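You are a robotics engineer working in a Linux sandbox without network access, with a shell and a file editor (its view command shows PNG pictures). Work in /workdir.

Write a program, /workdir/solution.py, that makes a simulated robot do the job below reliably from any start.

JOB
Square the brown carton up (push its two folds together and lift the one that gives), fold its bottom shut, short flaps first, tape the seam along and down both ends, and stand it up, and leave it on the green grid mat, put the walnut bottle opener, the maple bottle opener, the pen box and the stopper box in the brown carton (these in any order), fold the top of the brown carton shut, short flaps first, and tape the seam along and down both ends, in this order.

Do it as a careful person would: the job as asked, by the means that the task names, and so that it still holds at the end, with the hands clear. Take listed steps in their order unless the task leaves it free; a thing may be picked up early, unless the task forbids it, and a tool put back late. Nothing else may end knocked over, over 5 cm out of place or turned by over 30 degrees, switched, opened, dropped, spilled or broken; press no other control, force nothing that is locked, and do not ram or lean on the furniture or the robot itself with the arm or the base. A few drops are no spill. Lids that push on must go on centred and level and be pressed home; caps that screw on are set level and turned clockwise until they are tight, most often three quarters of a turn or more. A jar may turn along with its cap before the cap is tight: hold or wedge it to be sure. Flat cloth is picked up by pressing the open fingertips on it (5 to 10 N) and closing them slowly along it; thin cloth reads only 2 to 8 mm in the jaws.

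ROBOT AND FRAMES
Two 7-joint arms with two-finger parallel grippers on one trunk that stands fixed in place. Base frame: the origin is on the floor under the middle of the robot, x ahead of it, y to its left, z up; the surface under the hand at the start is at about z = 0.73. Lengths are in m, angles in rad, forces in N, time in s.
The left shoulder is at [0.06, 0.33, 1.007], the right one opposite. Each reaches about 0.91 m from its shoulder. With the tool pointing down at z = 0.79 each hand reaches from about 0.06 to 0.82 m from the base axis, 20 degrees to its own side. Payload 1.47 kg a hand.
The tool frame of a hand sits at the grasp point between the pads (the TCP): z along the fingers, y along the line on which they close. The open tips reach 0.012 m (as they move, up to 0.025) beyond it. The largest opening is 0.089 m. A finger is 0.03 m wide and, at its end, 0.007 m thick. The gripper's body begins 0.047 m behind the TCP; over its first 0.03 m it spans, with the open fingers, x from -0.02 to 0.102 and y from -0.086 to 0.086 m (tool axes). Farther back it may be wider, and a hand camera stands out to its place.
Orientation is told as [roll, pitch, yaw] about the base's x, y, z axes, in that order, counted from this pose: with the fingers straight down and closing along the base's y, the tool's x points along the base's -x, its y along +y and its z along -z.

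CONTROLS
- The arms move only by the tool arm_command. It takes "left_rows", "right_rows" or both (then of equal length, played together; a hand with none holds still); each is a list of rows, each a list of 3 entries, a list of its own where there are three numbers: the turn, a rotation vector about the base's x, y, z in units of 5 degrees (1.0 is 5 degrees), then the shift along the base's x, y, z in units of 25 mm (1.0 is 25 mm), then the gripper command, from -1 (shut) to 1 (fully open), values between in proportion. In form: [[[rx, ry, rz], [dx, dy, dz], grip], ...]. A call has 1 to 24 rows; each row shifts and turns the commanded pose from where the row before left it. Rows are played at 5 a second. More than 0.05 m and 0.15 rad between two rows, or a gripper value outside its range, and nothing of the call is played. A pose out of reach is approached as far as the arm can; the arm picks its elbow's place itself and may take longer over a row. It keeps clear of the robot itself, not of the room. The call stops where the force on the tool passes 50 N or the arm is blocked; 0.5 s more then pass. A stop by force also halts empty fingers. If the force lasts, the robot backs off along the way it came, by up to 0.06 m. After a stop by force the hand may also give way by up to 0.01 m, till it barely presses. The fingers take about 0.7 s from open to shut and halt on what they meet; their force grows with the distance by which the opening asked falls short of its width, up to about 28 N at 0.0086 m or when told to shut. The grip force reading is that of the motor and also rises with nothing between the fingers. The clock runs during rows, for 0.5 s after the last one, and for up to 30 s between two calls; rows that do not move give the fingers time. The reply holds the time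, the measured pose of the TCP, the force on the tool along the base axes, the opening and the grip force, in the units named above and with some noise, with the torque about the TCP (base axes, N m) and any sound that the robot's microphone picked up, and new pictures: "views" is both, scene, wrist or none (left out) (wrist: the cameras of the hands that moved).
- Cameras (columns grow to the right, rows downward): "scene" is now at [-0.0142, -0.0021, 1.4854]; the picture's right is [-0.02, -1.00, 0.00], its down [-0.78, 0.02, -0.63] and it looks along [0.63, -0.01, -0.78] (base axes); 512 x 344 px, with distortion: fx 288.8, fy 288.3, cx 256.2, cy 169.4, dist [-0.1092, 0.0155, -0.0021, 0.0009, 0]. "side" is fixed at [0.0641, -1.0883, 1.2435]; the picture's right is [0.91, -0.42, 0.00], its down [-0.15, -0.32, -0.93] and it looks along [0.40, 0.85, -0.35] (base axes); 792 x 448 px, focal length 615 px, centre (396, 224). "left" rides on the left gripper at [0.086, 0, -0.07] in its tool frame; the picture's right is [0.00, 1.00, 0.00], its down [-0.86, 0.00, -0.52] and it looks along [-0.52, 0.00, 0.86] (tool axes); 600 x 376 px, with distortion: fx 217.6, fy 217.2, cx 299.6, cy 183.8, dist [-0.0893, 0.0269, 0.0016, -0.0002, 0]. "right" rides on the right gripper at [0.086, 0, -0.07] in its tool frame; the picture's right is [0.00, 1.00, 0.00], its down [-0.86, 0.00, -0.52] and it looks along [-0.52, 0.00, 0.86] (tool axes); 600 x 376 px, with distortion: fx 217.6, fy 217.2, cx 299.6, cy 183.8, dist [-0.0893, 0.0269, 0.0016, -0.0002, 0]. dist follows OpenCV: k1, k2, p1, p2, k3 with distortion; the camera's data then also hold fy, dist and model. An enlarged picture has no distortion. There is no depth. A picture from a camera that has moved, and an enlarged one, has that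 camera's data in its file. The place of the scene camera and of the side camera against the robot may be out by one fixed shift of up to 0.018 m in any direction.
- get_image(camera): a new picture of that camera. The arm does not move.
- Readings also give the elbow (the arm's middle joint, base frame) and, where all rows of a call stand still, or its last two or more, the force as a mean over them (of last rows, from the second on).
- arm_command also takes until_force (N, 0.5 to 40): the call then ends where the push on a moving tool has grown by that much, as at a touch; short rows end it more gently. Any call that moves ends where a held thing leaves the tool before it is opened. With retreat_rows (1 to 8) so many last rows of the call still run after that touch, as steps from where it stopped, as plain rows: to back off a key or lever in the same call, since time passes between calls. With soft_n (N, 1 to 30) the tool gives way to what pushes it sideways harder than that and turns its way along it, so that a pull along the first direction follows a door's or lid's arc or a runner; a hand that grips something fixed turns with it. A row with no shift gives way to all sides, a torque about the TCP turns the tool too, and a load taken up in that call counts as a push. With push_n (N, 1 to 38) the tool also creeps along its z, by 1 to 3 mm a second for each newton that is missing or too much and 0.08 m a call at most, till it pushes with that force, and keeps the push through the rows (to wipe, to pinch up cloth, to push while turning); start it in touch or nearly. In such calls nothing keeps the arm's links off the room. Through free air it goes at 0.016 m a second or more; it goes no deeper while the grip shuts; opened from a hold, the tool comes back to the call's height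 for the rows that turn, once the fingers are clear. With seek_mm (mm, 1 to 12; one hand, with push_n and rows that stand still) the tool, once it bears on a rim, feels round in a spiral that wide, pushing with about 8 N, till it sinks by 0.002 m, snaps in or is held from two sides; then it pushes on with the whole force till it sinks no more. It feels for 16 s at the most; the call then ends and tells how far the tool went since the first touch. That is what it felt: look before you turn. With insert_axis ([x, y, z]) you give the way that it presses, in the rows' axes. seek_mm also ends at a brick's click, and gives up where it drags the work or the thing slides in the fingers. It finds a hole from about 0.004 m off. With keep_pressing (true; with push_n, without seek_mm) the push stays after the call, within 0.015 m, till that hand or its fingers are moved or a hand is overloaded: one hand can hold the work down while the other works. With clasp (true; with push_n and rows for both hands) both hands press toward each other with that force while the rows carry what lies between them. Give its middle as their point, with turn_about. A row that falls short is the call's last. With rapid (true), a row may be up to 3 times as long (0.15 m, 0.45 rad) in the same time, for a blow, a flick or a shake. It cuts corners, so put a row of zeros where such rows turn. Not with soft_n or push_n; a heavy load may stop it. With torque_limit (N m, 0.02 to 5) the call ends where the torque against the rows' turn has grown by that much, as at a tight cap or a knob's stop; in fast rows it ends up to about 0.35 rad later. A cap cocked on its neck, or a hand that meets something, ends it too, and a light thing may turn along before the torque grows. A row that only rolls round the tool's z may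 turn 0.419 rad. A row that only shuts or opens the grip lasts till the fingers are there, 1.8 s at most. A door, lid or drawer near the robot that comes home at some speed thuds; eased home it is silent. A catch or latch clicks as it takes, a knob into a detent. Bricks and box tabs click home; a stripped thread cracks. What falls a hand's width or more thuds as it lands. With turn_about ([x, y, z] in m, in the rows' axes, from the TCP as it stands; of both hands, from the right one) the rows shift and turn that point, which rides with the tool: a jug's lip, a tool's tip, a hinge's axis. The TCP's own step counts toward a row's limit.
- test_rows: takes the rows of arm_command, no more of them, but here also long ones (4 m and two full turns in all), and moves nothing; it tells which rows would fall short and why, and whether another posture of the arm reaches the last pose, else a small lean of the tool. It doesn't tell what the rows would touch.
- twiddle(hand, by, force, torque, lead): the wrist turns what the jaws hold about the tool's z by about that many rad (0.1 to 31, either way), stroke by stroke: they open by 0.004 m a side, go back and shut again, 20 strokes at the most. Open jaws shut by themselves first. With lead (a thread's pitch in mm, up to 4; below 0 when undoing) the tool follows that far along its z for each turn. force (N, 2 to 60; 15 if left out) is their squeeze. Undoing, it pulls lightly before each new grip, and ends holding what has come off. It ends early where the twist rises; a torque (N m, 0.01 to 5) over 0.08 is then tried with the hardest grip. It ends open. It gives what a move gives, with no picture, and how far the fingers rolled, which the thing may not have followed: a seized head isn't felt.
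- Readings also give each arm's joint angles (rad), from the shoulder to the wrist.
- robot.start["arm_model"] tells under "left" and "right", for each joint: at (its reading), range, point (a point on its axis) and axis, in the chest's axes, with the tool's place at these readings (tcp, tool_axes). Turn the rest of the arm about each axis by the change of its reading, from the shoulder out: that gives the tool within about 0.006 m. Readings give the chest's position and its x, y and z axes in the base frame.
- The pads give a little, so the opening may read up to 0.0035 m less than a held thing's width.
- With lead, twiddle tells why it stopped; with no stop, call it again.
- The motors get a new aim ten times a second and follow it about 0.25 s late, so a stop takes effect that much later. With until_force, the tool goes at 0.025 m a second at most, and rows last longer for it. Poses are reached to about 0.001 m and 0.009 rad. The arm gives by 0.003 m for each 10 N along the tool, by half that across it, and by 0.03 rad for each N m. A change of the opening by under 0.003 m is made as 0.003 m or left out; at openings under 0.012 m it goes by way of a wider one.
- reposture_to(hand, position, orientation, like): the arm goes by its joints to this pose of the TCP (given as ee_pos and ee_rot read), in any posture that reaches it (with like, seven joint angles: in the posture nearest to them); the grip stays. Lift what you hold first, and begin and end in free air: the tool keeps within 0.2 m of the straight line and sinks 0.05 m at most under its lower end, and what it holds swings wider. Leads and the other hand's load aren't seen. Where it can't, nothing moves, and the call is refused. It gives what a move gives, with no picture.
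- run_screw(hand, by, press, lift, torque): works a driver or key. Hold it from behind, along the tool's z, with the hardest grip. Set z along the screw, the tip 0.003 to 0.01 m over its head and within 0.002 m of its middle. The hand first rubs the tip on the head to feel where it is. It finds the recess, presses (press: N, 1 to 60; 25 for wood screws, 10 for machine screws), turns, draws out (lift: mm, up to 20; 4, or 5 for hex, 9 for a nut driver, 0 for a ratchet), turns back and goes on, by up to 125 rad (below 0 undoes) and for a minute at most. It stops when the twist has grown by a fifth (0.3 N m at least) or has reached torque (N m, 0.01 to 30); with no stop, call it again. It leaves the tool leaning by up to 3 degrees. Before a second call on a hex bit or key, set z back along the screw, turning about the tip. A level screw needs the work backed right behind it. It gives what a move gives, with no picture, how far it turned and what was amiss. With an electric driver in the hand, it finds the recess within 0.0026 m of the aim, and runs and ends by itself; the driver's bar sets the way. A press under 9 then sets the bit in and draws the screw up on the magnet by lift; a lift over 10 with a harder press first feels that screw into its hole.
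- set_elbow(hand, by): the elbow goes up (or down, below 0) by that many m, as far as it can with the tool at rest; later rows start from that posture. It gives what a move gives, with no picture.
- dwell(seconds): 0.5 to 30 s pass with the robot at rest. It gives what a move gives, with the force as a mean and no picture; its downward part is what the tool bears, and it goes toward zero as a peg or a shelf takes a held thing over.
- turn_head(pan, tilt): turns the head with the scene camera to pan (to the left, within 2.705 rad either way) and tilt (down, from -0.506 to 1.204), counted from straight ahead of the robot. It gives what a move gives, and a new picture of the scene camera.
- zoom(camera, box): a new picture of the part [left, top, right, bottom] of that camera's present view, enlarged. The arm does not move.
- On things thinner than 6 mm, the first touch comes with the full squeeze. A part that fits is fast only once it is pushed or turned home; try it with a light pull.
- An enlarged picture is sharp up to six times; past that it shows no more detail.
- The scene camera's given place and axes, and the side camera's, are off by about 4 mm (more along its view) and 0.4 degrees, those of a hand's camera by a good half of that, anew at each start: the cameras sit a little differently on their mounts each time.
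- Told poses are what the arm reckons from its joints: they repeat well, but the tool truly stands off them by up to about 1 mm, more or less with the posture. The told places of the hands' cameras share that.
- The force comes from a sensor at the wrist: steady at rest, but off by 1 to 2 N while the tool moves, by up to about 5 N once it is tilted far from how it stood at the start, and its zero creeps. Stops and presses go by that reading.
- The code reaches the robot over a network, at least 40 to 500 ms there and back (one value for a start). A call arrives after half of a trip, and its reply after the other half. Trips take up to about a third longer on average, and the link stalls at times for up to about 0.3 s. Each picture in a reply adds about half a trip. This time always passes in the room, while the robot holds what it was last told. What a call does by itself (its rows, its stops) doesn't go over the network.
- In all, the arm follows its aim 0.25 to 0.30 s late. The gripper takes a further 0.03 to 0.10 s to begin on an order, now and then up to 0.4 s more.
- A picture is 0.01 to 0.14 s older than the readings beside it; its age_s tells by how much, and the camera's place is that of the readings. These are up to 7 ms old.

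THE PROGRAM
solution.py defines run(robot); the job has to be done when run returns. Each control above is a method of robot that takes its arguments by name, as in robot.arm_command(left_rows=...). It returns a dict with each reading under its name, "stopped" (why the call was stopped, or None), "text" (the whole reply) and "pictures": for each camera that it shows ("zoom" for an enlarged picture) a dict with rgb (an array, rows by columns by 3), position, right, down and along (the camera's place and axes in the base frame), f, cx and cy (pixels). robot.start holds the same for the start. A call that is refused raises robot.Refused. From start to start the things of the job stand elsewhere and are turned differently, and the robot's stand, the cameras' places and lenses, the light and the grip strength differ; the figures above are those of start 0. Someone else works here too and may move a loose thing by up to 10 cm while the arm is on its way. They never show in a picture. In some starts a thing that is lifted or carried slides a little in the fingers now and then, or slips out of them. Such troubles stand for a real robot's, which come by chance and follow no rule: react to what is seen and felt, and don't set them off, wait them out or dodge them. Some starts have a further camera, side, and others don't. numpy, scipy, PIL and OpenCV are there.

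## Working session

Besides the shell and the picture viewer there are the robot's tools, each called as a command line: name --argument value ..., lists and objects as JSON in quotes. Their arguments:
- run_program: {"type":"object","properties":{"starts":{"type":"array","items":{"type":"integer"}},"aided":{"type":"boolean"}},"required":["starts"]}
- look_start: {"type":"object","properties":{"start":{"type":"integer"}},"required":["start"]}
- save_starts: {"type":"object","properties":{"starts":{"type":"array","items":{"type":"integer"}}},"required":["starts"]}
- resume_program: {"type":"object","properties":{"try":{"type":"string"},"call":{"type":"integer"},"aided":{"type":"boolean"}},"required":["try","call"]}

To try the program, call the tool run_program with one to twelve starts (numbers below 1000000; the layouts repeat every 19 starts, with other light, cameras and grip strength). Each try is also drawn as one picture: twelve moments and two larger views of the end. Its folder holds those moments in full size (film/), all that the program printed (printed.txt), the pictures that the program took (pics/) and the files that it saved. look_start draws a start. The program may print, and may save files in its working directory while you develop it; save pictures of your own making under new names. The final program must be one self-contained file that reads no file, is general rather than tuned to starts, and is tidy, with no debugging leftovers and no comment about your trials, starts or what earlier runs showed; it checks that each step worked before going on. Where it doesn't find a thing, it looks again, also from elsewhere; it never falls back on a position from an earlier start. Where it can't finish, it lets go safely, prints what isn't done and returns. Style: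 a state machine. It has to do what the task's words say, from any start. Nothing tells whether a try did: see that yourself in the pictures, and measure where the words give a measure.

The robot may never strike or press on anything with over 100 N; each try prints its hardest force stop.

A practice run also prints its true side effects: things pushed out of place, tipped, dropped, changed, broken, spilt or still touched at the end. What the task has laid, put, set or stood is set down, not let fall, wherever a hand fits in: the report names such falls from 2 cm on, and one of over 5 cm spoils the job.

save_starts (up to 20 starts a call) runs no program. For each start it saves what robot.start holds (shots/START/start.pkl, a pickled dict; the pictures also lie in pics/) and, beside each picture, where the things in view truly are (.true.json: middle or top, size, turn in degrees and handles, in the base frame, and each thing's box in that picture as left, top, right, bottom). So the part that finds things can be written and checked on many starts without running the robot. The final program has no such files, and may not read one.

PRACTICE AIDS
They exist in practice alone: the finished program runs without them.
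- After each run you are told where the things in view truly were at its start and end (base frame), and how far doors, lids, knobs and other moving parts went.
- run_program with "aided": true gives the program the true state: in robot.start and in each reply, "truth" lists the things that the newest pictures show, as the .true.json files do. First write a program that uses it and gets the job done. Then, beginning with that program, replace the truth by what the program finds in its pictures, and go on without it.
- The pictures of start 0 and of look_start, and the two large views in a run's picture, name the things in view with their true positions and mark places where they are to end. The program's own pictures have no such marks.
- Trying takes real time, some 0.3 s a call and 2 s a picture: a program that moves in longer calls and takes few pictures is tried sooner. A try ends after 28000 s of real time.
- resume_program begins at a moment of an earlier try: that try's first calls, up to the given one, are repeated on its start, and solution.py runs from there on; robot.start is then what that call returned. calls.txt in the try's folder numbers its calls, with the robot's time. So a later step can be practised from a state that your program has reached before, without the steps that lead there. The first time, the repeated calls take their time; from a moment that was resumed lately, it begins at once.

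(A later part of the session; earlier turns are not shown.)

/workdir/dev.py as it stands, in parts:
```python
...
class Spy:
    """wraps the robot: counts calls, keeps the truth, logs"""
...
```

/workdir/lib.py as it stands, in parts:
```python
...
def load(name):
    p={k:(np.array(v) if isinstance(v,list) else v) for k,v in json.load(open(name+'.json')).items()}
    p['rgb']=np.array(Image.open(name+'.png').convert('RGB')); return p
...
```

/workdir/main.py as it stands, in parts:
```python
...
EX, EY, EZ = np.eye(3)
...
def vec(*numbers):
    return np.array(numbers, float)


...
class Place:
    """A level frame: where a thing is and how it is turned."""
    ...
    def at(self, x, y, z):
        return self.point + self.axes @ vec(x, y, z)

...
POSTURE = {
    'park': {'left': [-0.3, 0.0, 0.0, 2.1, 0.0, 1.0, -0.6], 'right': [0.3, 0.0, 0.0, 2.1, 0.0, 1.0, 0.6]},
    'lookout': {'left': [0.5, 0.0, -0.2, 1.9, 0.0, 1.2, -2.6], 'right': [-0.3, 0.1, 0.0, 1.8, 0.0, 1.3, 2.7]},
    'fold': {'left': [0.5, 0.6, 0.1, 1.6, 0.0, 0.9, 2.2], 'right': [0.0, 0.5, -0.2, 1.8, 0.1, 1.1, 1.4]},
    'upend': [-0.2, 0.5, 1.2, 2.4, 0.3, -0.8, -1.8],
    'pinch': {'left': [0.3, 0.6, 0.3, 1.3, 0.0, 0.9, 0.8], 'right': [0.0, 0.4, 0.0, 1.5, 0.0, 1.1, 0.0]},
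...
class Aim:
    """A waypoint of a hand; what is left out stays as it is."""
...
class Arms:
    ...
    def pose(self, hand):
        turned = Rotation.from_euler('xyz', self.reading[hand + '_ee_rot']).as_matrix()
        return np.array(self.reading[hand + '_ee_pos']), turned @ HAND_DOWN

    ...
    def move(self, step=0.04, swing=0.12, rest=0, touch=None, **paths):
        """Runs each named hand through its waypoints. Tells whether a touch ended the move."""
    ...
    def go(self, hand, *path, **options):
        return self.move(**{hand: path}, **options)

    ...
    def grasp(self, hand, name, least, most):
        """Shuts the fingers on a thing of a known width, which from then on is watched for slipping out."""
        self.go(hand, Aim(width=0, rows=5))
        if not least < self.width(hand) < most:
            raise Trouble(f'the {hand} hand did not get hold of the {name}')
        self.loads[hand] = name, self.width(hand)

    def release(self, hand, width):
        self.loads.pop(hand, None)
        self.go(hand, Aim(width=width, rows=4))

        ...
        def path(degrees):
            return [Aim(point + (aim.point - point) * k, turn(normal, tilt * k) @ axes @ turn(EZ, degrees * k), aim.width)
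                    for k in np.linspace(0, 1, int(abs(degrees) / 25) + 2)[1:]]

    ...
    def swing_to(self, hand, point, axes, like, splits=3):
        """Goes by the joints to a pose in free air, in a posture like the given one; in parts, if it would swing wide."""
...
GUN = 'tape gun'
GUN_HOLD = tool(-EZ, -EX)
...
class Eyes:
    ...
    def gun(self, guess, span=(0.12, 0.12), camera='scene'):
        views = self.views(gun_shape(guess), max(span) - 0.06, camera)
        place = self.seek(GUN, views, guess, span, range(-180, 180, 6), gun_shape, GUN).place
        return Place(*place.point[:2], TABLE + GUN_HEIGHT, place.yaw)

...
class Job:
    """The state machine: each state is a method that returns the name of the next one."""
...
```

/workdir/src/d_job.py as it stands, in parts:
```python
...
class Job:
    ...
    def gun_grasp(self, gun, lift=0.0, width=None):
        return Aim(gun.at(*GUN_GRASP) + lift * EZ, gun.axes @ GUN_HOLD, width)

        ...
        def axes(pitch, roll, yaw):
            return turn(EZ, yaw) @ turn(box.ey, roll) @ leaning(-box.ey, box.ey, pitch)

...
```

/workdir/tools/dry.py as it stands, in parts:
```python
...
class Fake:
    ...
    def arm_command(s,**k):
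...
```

```bash
cd /workdir && D=runs/054_start29 W=170 tools/lg | grep -E "hold|take_gun:124[689]|take_gun:1253|!!" | head -80; python3 - <<'E'
import pickle,sys
sys.path.insert(0,'/workdir')
import glob
for r in ('054_start29','054_start32'):
    for f in sorted(glob.glob(f'/workdir/runs/{r}/m*_first_end.pkl')):
        d=pickle.load(open(f,'rb')); print(f,d['reading']['right_gripper_force'],d['reading']['right_gripper_width'])
    for f in sorted(glob.glob(f'/workdir/runs/{r}/m*_put_gun.pkl')):
        d=pickle.load(open(f,'rb')); print(f,d['reading']['right_gripper_force'],d['reading']['right_gripper_width'])
E
```

```text
93 take_gun:1246 t213 l13N R[0.461 -0.394 0.761] F[-1.2 -0.1 2.3] w22 !J7=2.95 
   hold [-55.6 -17.5  -0.    0.    0.6] true [-52.8  17.6   2.7] -0.3
95 take_gun:1248 t216 l13N R[0.461 -0.394 0.781] F[0.3 0.3 -4.1] w22 !J7=2.94  [tape in [-53, 18, 4]]
96 take_gun:1249 t219 l13N R[0.462 -0.394 0.88] F[0.1 0.2 -4.2] w22 !J7=2.91  [tape in [-55, 18, 8]]
97 take_gun:1253 t222 l14N R[0.601 -0.55 1.0] F[0.6 -0.1 -4.0] w22 bb90 fb90 lb90 lw89 rb90 c[0.454, -0.105, 0.854] y-76.0 t90 [tape in [-56, 18, 29]]
   hold None true [-57.1  17.7  28.7] -32.8
!! take_gun: the tape gun is not in the fingers as it should be
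115 take_gun:1246 t249 l6N R[0.46 -0.392 0.761] F[-0.1 -0.9 1.7] w22 !J7=2.94 
   hold [-56.1 -17.3  -0.8   1.1   0.4] true [-53.2  17.3   0.9] 0.7
117 take_gun:1248 t250 l7N R[0.46 -0.392 0.78] F[0.6 -0.1 -4.2] w22 !J7=2.94  [tape in [-53, 17, 1]]
118 take_gun:1249 t253 l7N R[0.46 -0.392 0.881] F[0.2 0.4 -4.1] w22 !J7=2.90 
119 take_gun:1253 t256 l7N R[0.6 -0.55 0.999] F[0.3 -0.1 -4.2] w22 
   hold [-56.3 -17.3  -1.8   1.    0.3] true [-54.   17.4   0.6] 0.8
   hold [-56.3 -16.7  -1.6   0.9   0.3] true [-54.1  17.1   0.3] 0.9
!! pick: the walnut bottle opener has been moved
309 take_gun:1246 t666 l16N R[0.46 -0.391 0.761] F[0.5 0.1 0.4] w22 !J7=2.92 bb89 bt90 fb89 ft90 lb89 lt90 lw89 rb89? rt90? r7? c[0.595, -0.082, 0.78] y-78.0 t89
   hold [-55.9 -17.5  -0.4   0.6   0.5] true [-53.7  17.8   2.1] 0.1
311 take_gun:1248 t667 l15N R[0.46 -0.391 0.781] F[0.5 0.1 -2.5] w22 !J7=2.91  [tape in [-54, 18, 21]]
312 take_gun:1249 t670 l15N R[0.46 -0.392 0.881] F[0.3 0.1 -4.1] w22 !J7=2.89 bb89 bt90 fb89 ft90 lb89 lt90 lw89 rb89? rt90? r7? c[0.595, -0.082, 0.78] y-78.0 t90
313 take_gun:1253 t673 l15N R[0.6 -0.55 1.0] F[0.4 0.3 -3.7] w22 
   hold [-50.5 -17.3  14.3   1.8   0.3] true [-54.   17.2  21.3] -0.5
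!! take_gun: the tape gun has turned in the fingers
330 take_gun:1246 t699 l7N R[0.462 -0.391 0.761] F[-0.4 0.7 2.3] w22 !J7=2.96 
   hold [-56.1 -17.1  -0.7   1.5   0.2] true [-52.7  17.4   0.4] 1.4
332 take_gun:1248 t700 l6N R[0.462 -0.392 0.78] F[0.4 0.1 -4.2] w22 !J7=2.95  [tape in [-53, 18, 0]]
333 take_gun:1249 t703 l7N R[0.462 -0.391 0.88] F[0.4 0.0 -3.9] w22 !J7=2.91 
334 take_gun:1253 t706 l7N R[0.6 -0.55 1.0] F[0.5 0.1 -3.8] w22  [tape in [-54, 18, 5]]
   hold [-56.  -17.5  -2.8  -5.3   0.2] true [-57.1  17.6   9.4] -7.2
!! take_gun: the tape gun has turned in the fingers
351 take_gun:1246 t734 l7N R[0.459 -0.392 0.762] F[0.8 0.0 0.7] w22 !J7=2.92 
   hold [-55.5 -17.3   0.5  -0.1   0.6] true [-53.1  16.7   3.5] -0.5
353 take_gun:1248 t735 l7N R[0.459 -0.392 0.782] F[0.3 0.2 -3.6] w22 !J7=2.90  [tape in [-53, 18, 4]]
354 take_gun:1249 t738 l6N R[0.459 -0.392 0.882] F[0.3 0.0 -3.9] w22 !J7=2.87 
355 take_gun:1253 t741 l7N R[0.6 -0.549 1.0] F[0.4 -0.1 -4.1] w22  [tape in [-56, 17, 29]]
   hold None true [-57.5  17.7  28.4] -32.7
!! take_gun: the tape gun is not in the fingers as it should be
373 take_gun:1246 t768 l6N R[0.46 -0.393 0.761] F[0.0 0.0 0.2] w22 !J7=2.95 
   hold [-55.6 -17.5   0.1   0.9   0.4] true [-52.6  18.    1. ] 1.1
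375 take_gun:1248 t769 l6N R[0.461 -0.392 0.781] F[0.8 0.4 -3.7] w22 !J7=2.94  [tape in [-52, 18, 2]]
376 take_gun:1249 t772 l7N R[0.46 -0.392 0.881] F[0.1 -0.2 -4.1] w22 !J7=2.90 
377 take_gun:1253 t775 l6N R[0.6 -0.55 1.0] F[0.4 0.1 -3.9] w22  [tape in [-57, 17, 26]]
   hold None true [-56.6  17.1  26. ] -31.5
!! take_gun: the tape gun is not in the fingers as it should be
395 take_gun:1246 t803 l6N R[0.46 -0.393 0.762] F[1.2 -0.1 0.3] w22 !J7=2.94 
   hold [-55.5 -17.    0.4  -0.2   0.5] true [-52.6  17.3   3.1] -0.4
397 take_gun:1248 t804 l6N R[0.459 -0.393 0.781] F[0.6 0.2 -3.3] w22 !J7=2.93  [tape in [-53, 17, 4]]
398 take_gun:1249 t806 l6N R[0.459 -0.393 0.881] F[0.4 0.5 -3.9] w22 !J7=2.89 
399 take_gun:1253 t810 l5N R[0.599 -0.55 1.0] F[0.3 0.0 -3.8] w22  [tape in [-56, 18, 27]]
   hold None true [-56.9  17.3  27.6] -32.4
!! take_gun: the tape gun is not in the fingers as it should be
417 take_gun:1246 t837 l5N R[0.459 -0.392 0.761] F[1.4 -0.3 0.3] w22 !J7=2.96 
   hold [-55.6 -17.4   0.3   1.    0.5] true [-52.7  17.6   1.3] 1.1
419 take_gun:1248 t838 l5N R[0.459 -0.392 0.781] F[0.6 0.2 -3.8] w22 !J7=2.94  [tape in [-53, 18, 2]]
420 take_gun:1249 t841 l5N R[0.459 -0.391 0.88] F[0.6 0.1 -4.0] w22 !J7=2.90 
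421 take_gun:1253 t844 l5N R[0.6 -0.55 1.0] F[0.3 -0.4 -4.0] w22  [pen at [512, -116, 793] y-160 t3]
   hold [-56.  -17.   -0.9   0.9   0.2] true [-53.9  17.6   1.3] 1.0
   hold [-56.2 -16.7  -0.8   1.    0.1] true [-54.3  17.4   0.9] 1.3
!! leave_seam: the tape gun slipped out of the right hand
474 take_gun:1246 t957 R[0.671 -0.5 0.76] F[0.3 -0.4 0.5] w22 
   hold [-56.2 -17.6  -0.7   0.5   0.3] true [-52.8  17.5   1.6] -0.1
476 take_gun:1248 t958 R[0.671 -0.501 0.78] F[0.7 0.0 -3.6] w22  [tape in [-53, 18, 3]]
477 take_gun:1249 t961 R[0.671 -0.5 0.881] F[0.4 0.0 -4.0] w22 
!! The job is done.
/workdir/runs/054_start29/m121_first_end.pkl 28.3 0.0221
/workdir/runs/054_start29/m423_first_end.pkl 28.0 0.0221
/workdir/runs/054_start29/m101_put_gun.pkl 27.8 0.0221
/workdir/runs/054_start29/m161_put_gun.pkl 28.3 0.0221
/workdir/runs/054_start29/m316_put_gun.pkl 28.0 0.0221
/workdir/runs/054_start29/m337_put_gun.pkl 28.2 0.0221
/workdir/runs/054_start29/m359_put_gun.pkl 27.7 0.0221
/workdir/runs/054_start29/m381_put_gun.pkl 27.7 0.0221
/workdir/runs/054_start29/m403_put_gun.pkl 28.4 0.0221
/workdir/runs/054_start29/m477_put_gun.pkl 28.3 0.0221
/workdir/runs/054_start32/m130_first_end.pkl 23.0 0.0221
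/workdir/runs/054_start32/m324_first_end.pkl 22.8 0.0221
/workdir/runs/054_start32/m397_first_end.pkl 22.7 0.0221
/workdir/runs/054_start32/m092_put_gun.pkl 23.4 0.0221
/workdir/runs/054_start32/m112_put_gun.pkl 22.4 0.0221
/workdir/runs/054_start32/m165_put_gun.pkl 23.0 0.0221
/workdir/runs/054_start32/m337_put_gun.pkl 22.4 0.0221
/workdir/runs/054_start32/m359_put_gun.pkl 22.7 0.0221
/workdir/runs/054_start32/m379_put_gun.pkl 22.9 0.0221
/workdir/runs/054_start32/m433_put_gun.pkl 22.5 0.0221
```

```bash
cd /workdir && cp solution.py tmp/wrapper.py && cat > solution.py <<'E'
import sys; sys.path.insert(0,'/workdir')
from dev import *
np.set_printoptions(precision=2)
def run(robot):
    spy=Spy(robot); M.Eyes=TruthEyes; J=spy.job=M.Job(spy); A=J.arms; J.box=Place(0.55,-0.15,0.854,15)
    A.move(left=[Aim(vec(0.45,0.3,1.03))],right=[Aim(vec(0.48,-0.5,1.03))])
    def inh():
        t=spy.truth['red tape gun']; p,R=A.pose('right'); c=R.T@(np.array(t['centre'])-p); h=R.T@(np.array(t['handles'][0])-p)
        d=h-c; return '%.1f'%np.degrees(np.arctan2(-d[2],d[0]))
    spy.get_image(camera='right'); t=spy.truth['red tape gun']; gun=Place(*t['centre'],t['yaw'])
    a=J.gun_grasp(gun,0.16); A.swing_to('right',a.point,a.axes,POSTURE['gun']); spy.get_image(camera='right')
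    for gx,gz in [(x,0.002) for x in (-.05,-.052,-.054,-.056,-.058,-.061,-.064,-.068,-.074)]+[(x,0.006) for x in (-.052,-.056,-.061,-.068)]+[(x,0.011) for x in (-.052,-.058)]+[(-.058,-0.001)]:
        t=spy.truth['red tape gun']; gun=Place(*t['centre'],t['yaw'])
        g=Aim(gun.at(gx,-0.017,gz),gun.axes@GUN_HOLD,0.045)
        A.go('right',Aim(g.point+0.04*EZ,g.axes,0.045),g,step=0.015,rest=2); A.grasp('right',GUN,0.018,0.028); w=A.reading['right_gripper_force']
        o=[]
        A.go('right',Aim(g.point+0.02*EZ),Aim(g.point+0.06*EZ),step=0.008,rest=10); o.append(inh())
        A.go('right',Aim(g.point+vec(0,0,0.11)),Aim(g.point+vec(0,0,0.06)),Aim(g.point+vec(0.05,-0.05,0.16)),Aim(g.point+vec(0,0,0.06)),step=0.05,rest=2); o.append(inh())
        spy.arm_command(right_rows=[[[0,0,0],[0,0,k],-1] for k in (4,0,-4,0,4,0,-4,0,0)],rapid=True); A.reading=spy.last; o.append(inh())
        print((gx,gz),w,*o)
        A.go('right',Aim(g.point+0.03*EZ),step=0.02);A.go('right',Aim(g.point),step=0.006); A.release('right',0.045); A.go('right',Aim(g.point+0.04*EZ,g.axes))
E
cp solution.py tmp/exp_gun2.py
```

```text
(no output)
```

run_program --starts '[32,29]' --aided true

```text
start 32: the program crashed; ended at 254 s after 118 calls; force stops 0; side effects: tape gun is still touched; picture: runs/055_start32/film.png
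truly, at the start (base frame, m): brown carton middle [0.569, -0.078, 0.732], turned -110.0 degrees; green grid mat top [0.588, -0.11, 0.73], turned -90.0 degrees; walnut bottle opener middle [0.505, 0.165, 0.741], turned -121.0 degrees; brown carton inside top [0.529, -0.064, 0.808], turned -110.0 degrees; maple bottle opener middle [0.491, 0.307, 0.741], turned 119.0 degrees; pen box middle [0.669, 0.28, 0.743], turned -5.0 degrees; stopper box middle [0.789, 0.199, 0.749], turned 59.0 degrees; brown carton back bottom flap middle [0.436, -0.19, 0.741], turned to 0.0 degrees (shut 90.0, open 0.0); brown carton front bottom flap middle [0.488, -0.049, 0.732], turned to 0.0 degrees (shut 90.0, open 0.0); brown carton left bottom flap middle [0.503, -0.017, 0.738], turned to 0.0 degrees (shut 90.0, open 0.0); brown carton back wall middle [0.518, -0.219, 0.741], turned to 178.0 degrees (shut 90.0, open 0.0); brown carton left wall middle [0.581, -0.045, 0.738], turned to 2.0 degrees (shut 90.0, open 0.0); brown carton back top flap middle [0.599, -0.248, 0.741], turned to 0.0 degrees (shut 90.0, open 0.0); brown carton front top flap middle [0.65, -0.108, 0.732], turned to 0.0 degrees (shut 90.0, open 0.0); brown carton left top flap middle [0.658, -0.073, 0.738], turned to 0.0 degrees (shut 90.0, open 0.0)
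truly, at the end (base frame, m): brown carton middle [0.569, -0.078, 0.732], turned -110.0 degrees; green grid mat top [0.588, -0.11, 0.73], turned -90.0 degrees; walnut bottle opener middle [0.505, 0.165, 0.741], turned -121.0 degrees; brown carton inside top [0.529, -0.064, 0.808], turned -110.0 degrees; maple bottle opener middle [0.491, 0.307, 0.741], turned 119.0 degrees; pen box middle [0.669, 0.28, 0.743], turned -5.0 degrees; stopper box middle [0.789, 0.199, 0.749], turned 59.0 degrees; red tape gun middle [0.646, -0.424, 0.814], turned 7.0 degrees; brown carton right top flap middle [0.583, -0.28, 0.734], turned to -0.0 degrees (shut 90.0, open 0.0); brown carton back top flap middle [0.599, -0.248, 0.741], turned to 0.0 degrees (shut 90.0, open 0.0); brown carton right wall middle [0.505, -0.252, 0.734], turned to 2.0 degrees (shut 90.0, open 0.0); brown carton back wall middle [0.518, -0.219, 0.741], turned to 178.0 degrees (shut 90.0, open 0.0); brown carton back bottom flap middle [0.436, -0.19, 0.741], turned to 0.0 degrees (shut 90.0, open 0.0); brown carton front top flap middle [0.65, -0.108, 0.732], turned to 0.0 degrees (shut 90.0, open 0.0); brown carton left top flap middle [0.658, -0.073, 0.738], turned to 0.0 degrees (shut 90.0, open 0.0); brown carton left wall middle [0.581, -0.045, 0.738], turned to 2.0 degrees (shut 90.0, open 0.0)
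truly, parts that move: brown carton back bottom flap turns from 90 (shut) to 0 (open) degrees: 0 at the start, 0 to 0 on the way, 0 at the end; brown carton front bottom flap turns from 90 (shut) to 0 (open) degrees: 0 at the start, 0 to 0 on the way, 0 at the end; brown carton left bottom flap turns from 90 (shut) to 0 (open) degrees: 0 at the start, 0 to 0 on the way, 0 at the end; brown carton back wall turns from 90 (shut) to 0 (open) degrees: 178 at the start, 178 to 178 on the way, 178 at the end; brown carton left wall turns from 90 (shut) to 0 (open) degrees: 2 at the start, 2 to 2 on the way, 2 at the end; brown carton back top flap turns from 90 (shut) to 0 (open) degrees: 0 at the start, 0 to 0 on the way, 0 at the end; brown carton front top flap turns from 90 (shut) to 0 (open) degrees: 0 at the start, 0 to 0 on the way, 0 at the end; brown carton left top flap turns from 90 (shut) to 0 (open) degrees: 0 at the start, 0 to 0 on the way, 0 at the end
(-0.05, 0.002) 23.0 19.1 19.6 18.8
(-0.052, 0.002) 23.2 19.1 18.9 19.5
(-0.054, 0.002) 22.8 -0.3 18.4 17.3
(-0.056, 0.002) 22.5 -0.4 17.8 17.1
(-0.058, 0.002) 22.9 -0.2 17.9 17.7
(-0.061, 0.002) 22.3 -0.5 17.1 17.2
(-0.064, 0.002) 23.2 0.3 17.2 16.7
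(-0.068, 0.002) 22.3 0.8 17.4 17.0
(-0.074, 0.002) 22.6 6.0 16.8 15.4
(-0.052, 0.006) 22.2 -0.1 4.1 18.1
(-0.056, 0.006) 22.7 -0.2 19.2 16.7
(-0.061, 0.006) 22.7 -0.1 17.9 16.3
(-0.068, 0.006) 23.1 1.2 17.9 32.0
Traceback (most recent call last):
  File "solution.py", line 21, in run
    A.go('right',Aim(g.point+0.03*EZ),step=0.02);A.go('right',Aim(g.point),step=0.006); A.release('right',0.045); A.go('right',Aim(g.point+0.04*EZ,g.axes))
    ~~~~^^^^^^^^^^^^^^^^^^^^^^^^^^^^^^^^^^^^^^^^
  File "/workdir/main.py", line 291, in go
    return self.move(**{hand: path}, **options)
           ~~~~~~~~~^^^^^^^^^^^^^^^^^^^^^^^^^^^
  File "/workdir/main.py", line 273, in move
    self._check_arrival(hand)
    ~~~~~~~~~~~~~~~~~~~^^^^^^
  File "/workdir/main.py", line 288, in _check_arrival
    raise Trouble(f'the {hand} hand fell short by {miss:.3f} m')
main.Trouble: the right hand fell short by 0.058 m

start 29: the program crashed; ended at 141 s after 65 calls; force stops 1, the hardest at 50 N; side effects: tape gun is still touched; picture: runs/055_start29/film.png
truly, at the start (base frame, m): brown carton middle [0.488, 0.015, 0.732], turned -90.0 degrees; green grid mat top [0.488, -0.06, 0.73], turned -90.0 degrees; walnut bottle opener middle [0.431, 0.193, 0.741], turned 74.0 degrees; brown carton inside top [0.446, 0.015, 0.808], turned -90.0 degrees; maple bottle opener middle [0.408, 0.33, 0.741], turned 25.0 degrees; pen box middle [0.553, 0.255, 0.743], turned -180.0 degrees; stopper box middle [0.658, 0.238, 0.749], turned -25.0 degrees; brown carton back wall middle [0.488, -0.135, 0.741], turned to 178.0 degrees (shut 90.0, open 0.0); brown carton back top flap middle [0.574, -0.135, 0.741], turned to 0.0 degrees (shut 90.0, open 0.0); brown carton front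 top flap middle [0.574, 0.015, 0.732], turned to 0.0 degrees (shut 90.0, open 0.0); brown carton left wall middle [0.488, 0.05, 0.738], turned to 2.0 degrees (shut 90.0, open 0.0); brown carton left top flap middle [0.57, 0.05, 0.738], turned to 0.0 degrees (shut 90.0, open 0.0); brown carton back bottom flap middle [0.402, -0.135, 0.741], turned to 0.0 degrees (shut 90.0, open 0.0); brown carton front bottom flap middle [0.402, 0.015, 0.732], turned to 0.0 degrees (shut 90.0, open 0.0); brown carton left bottom flap middle [0.406, 0.05, 0.738], turned to 0.0 degrees (shut 90.0, open 0.0); carton leaflet middle [0.837, -0.08, 0.863], turned -90.0 degrees
truly, at the end (base frame, m): brown carton middle [0.488, 0.015, 0.732], turned -90.0 degrees; green grid mat top [0.488, -0.06, 0.73], turned -90.0 degrees; walnut bottle opener middle [0.431, 0.193, 0.741], turned 74.0 degrees; brown carton inside top [0.446, 0.015, 0.808], turned -90.0 degrees; maple bottle opener middle [0.408, 0.33, 0.741], turned 25.0 degrees; pen box middle [0.553, 0.255, 0.743], turned -180.0 degrees; stopper box middle [0.658, 0.238, 0.749], turned -25.0 degrees; red tape gun middle [0.523, -0.369, 0.761], turned 5.0 degrees; brown carton right wall middle [0.488, -0.17, 0.734], turned to 2.0 degrees (shut 90.0, open 0.0); brown carton right bottom flap middle [0.406, -0.17, 0.734], turned to -0.0 degrees (shut 90.0, open 0.0); brown carton right top flap middle [0.57, -0.17, 0.734], turned to -0.0 degrees (shut 90.0, open 0.0); brown carton back wall middle [0.488, -0.135, 0.741], turned to 178.0 degrees (shut 90.0, open 0.0); brown carton back bottom flap middle [0.402, -0.135, 0.741], turned to 0.0 degrees (shut 90.0, open 0.0); brown carton back top flap middle [0.574, -0.135, 0.741],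 turned to 0.0 degrees (shut 90.0, open 0.0); brown carton left wall middle [0.488, 0.05, 0.738], turned to 2.0 degrees (shut 90.0, open 0.0); brown carton left bottom flap middle [0.406, 0.05, 0.738], turned to 0.0 degrees (shut 90.0, open 0.0)
truly, parts that move: brown carton back wall turns from 90 (shut) to 0 (open) degrees: 178 at the start, 178 to 178 on the way, 178 at the end; brown carton back top flap turns from 90 (shut) to 0 (open) degrees: 0 at the start, 0 to 0 on the way, 0 at the end; brown carton front top flap turns from 90 (shut) to 0 (open) degrees: 0 at the start, 0 to 0 on the way, 0 at the end; brown carton left wall turns from 90 (shut) to 0 (open) degrees: 2 at the start, 2 to 2 on the way, 2 at the end; brown carton left top flap turns from 90 (shut) to 0 (open) degrees: 0 at the start, 0 to 0 on the way, 0 at the end; brown carton back bottom flap turns from 90 (shut) to 0 (open) degrees: 0 at the start, 0 to 0 on the way, 0 at the end; brown carton front bottom flap turns from 90 (shut) to 0 (open) degrees: 0 at the start, 0 to 0 on the way, 0 at the end; brown carton left bottom flap turns from 90 (shut) to 0 (open) degrees: 0 at the start, 0 to 0 on the way, 0 at the end
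(-0.05, 0.002) 28.1 4.2 19.9 18.7
(-0.052, 0.002) 27.6 4.1 18.5 16.5
(-0.054, 0.002) 27.3 6.5 6.8 6.9
(-0.056, 0.002) 28.3 -1.8 -1.8 -1.6
(-0.058, 0.002) 27.5 -1.7 -1.7 -1.7
(-0.061, 0.002) 28.2 -1.7 -1.7 -1.2
(-0.064, 0.002) 27.8 -0.5 -0.5 -0.5
Traceback (most recent call last):
  File "solution.py", line 21, in run
    A.go('right',Aim(g.point+0.03*EZ),step=0.02);A.go('right',Aim(g.point),step=0.006); A.release('right',0.045); A.go('right',Aim(g.point+0.04*EZ,g.axes))
                                                 ~~~~^^^^^^^^^^^^^^^^^^^^^^^^^^^^^^^^^
  File "/workdir/main.py", line 291, in go
    return self.move(**{hand: path}, **options)
           ~~~~~~~~~^^^^^^^^^^^^^^^^^^^^^^^^^^^
  File "/workdir/main.py", line 270, in move
    raise Trouble(why)
main.Trouble: stopped in row 5 (right hand): the force on the tool passed its limit at 50 N (the readings are from after the stop); the commanded pose is now the measured one
```

```bash
cd /workdir && cat > solution.py <<'E'
def run(robot):
    r=robot.arm_command(left_rows=[[[0,0,0],[0,0,0],-1]]*8,right_rows=[[[0,0,0],[0,0,0],-1]]*8)
    print('GRIP',r['left_gripper_force'],r['right_gripper_force'],r['left_gripper_width'],r['right_gripper_width'],r['clock'])
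E
```

```text
(no output)
```

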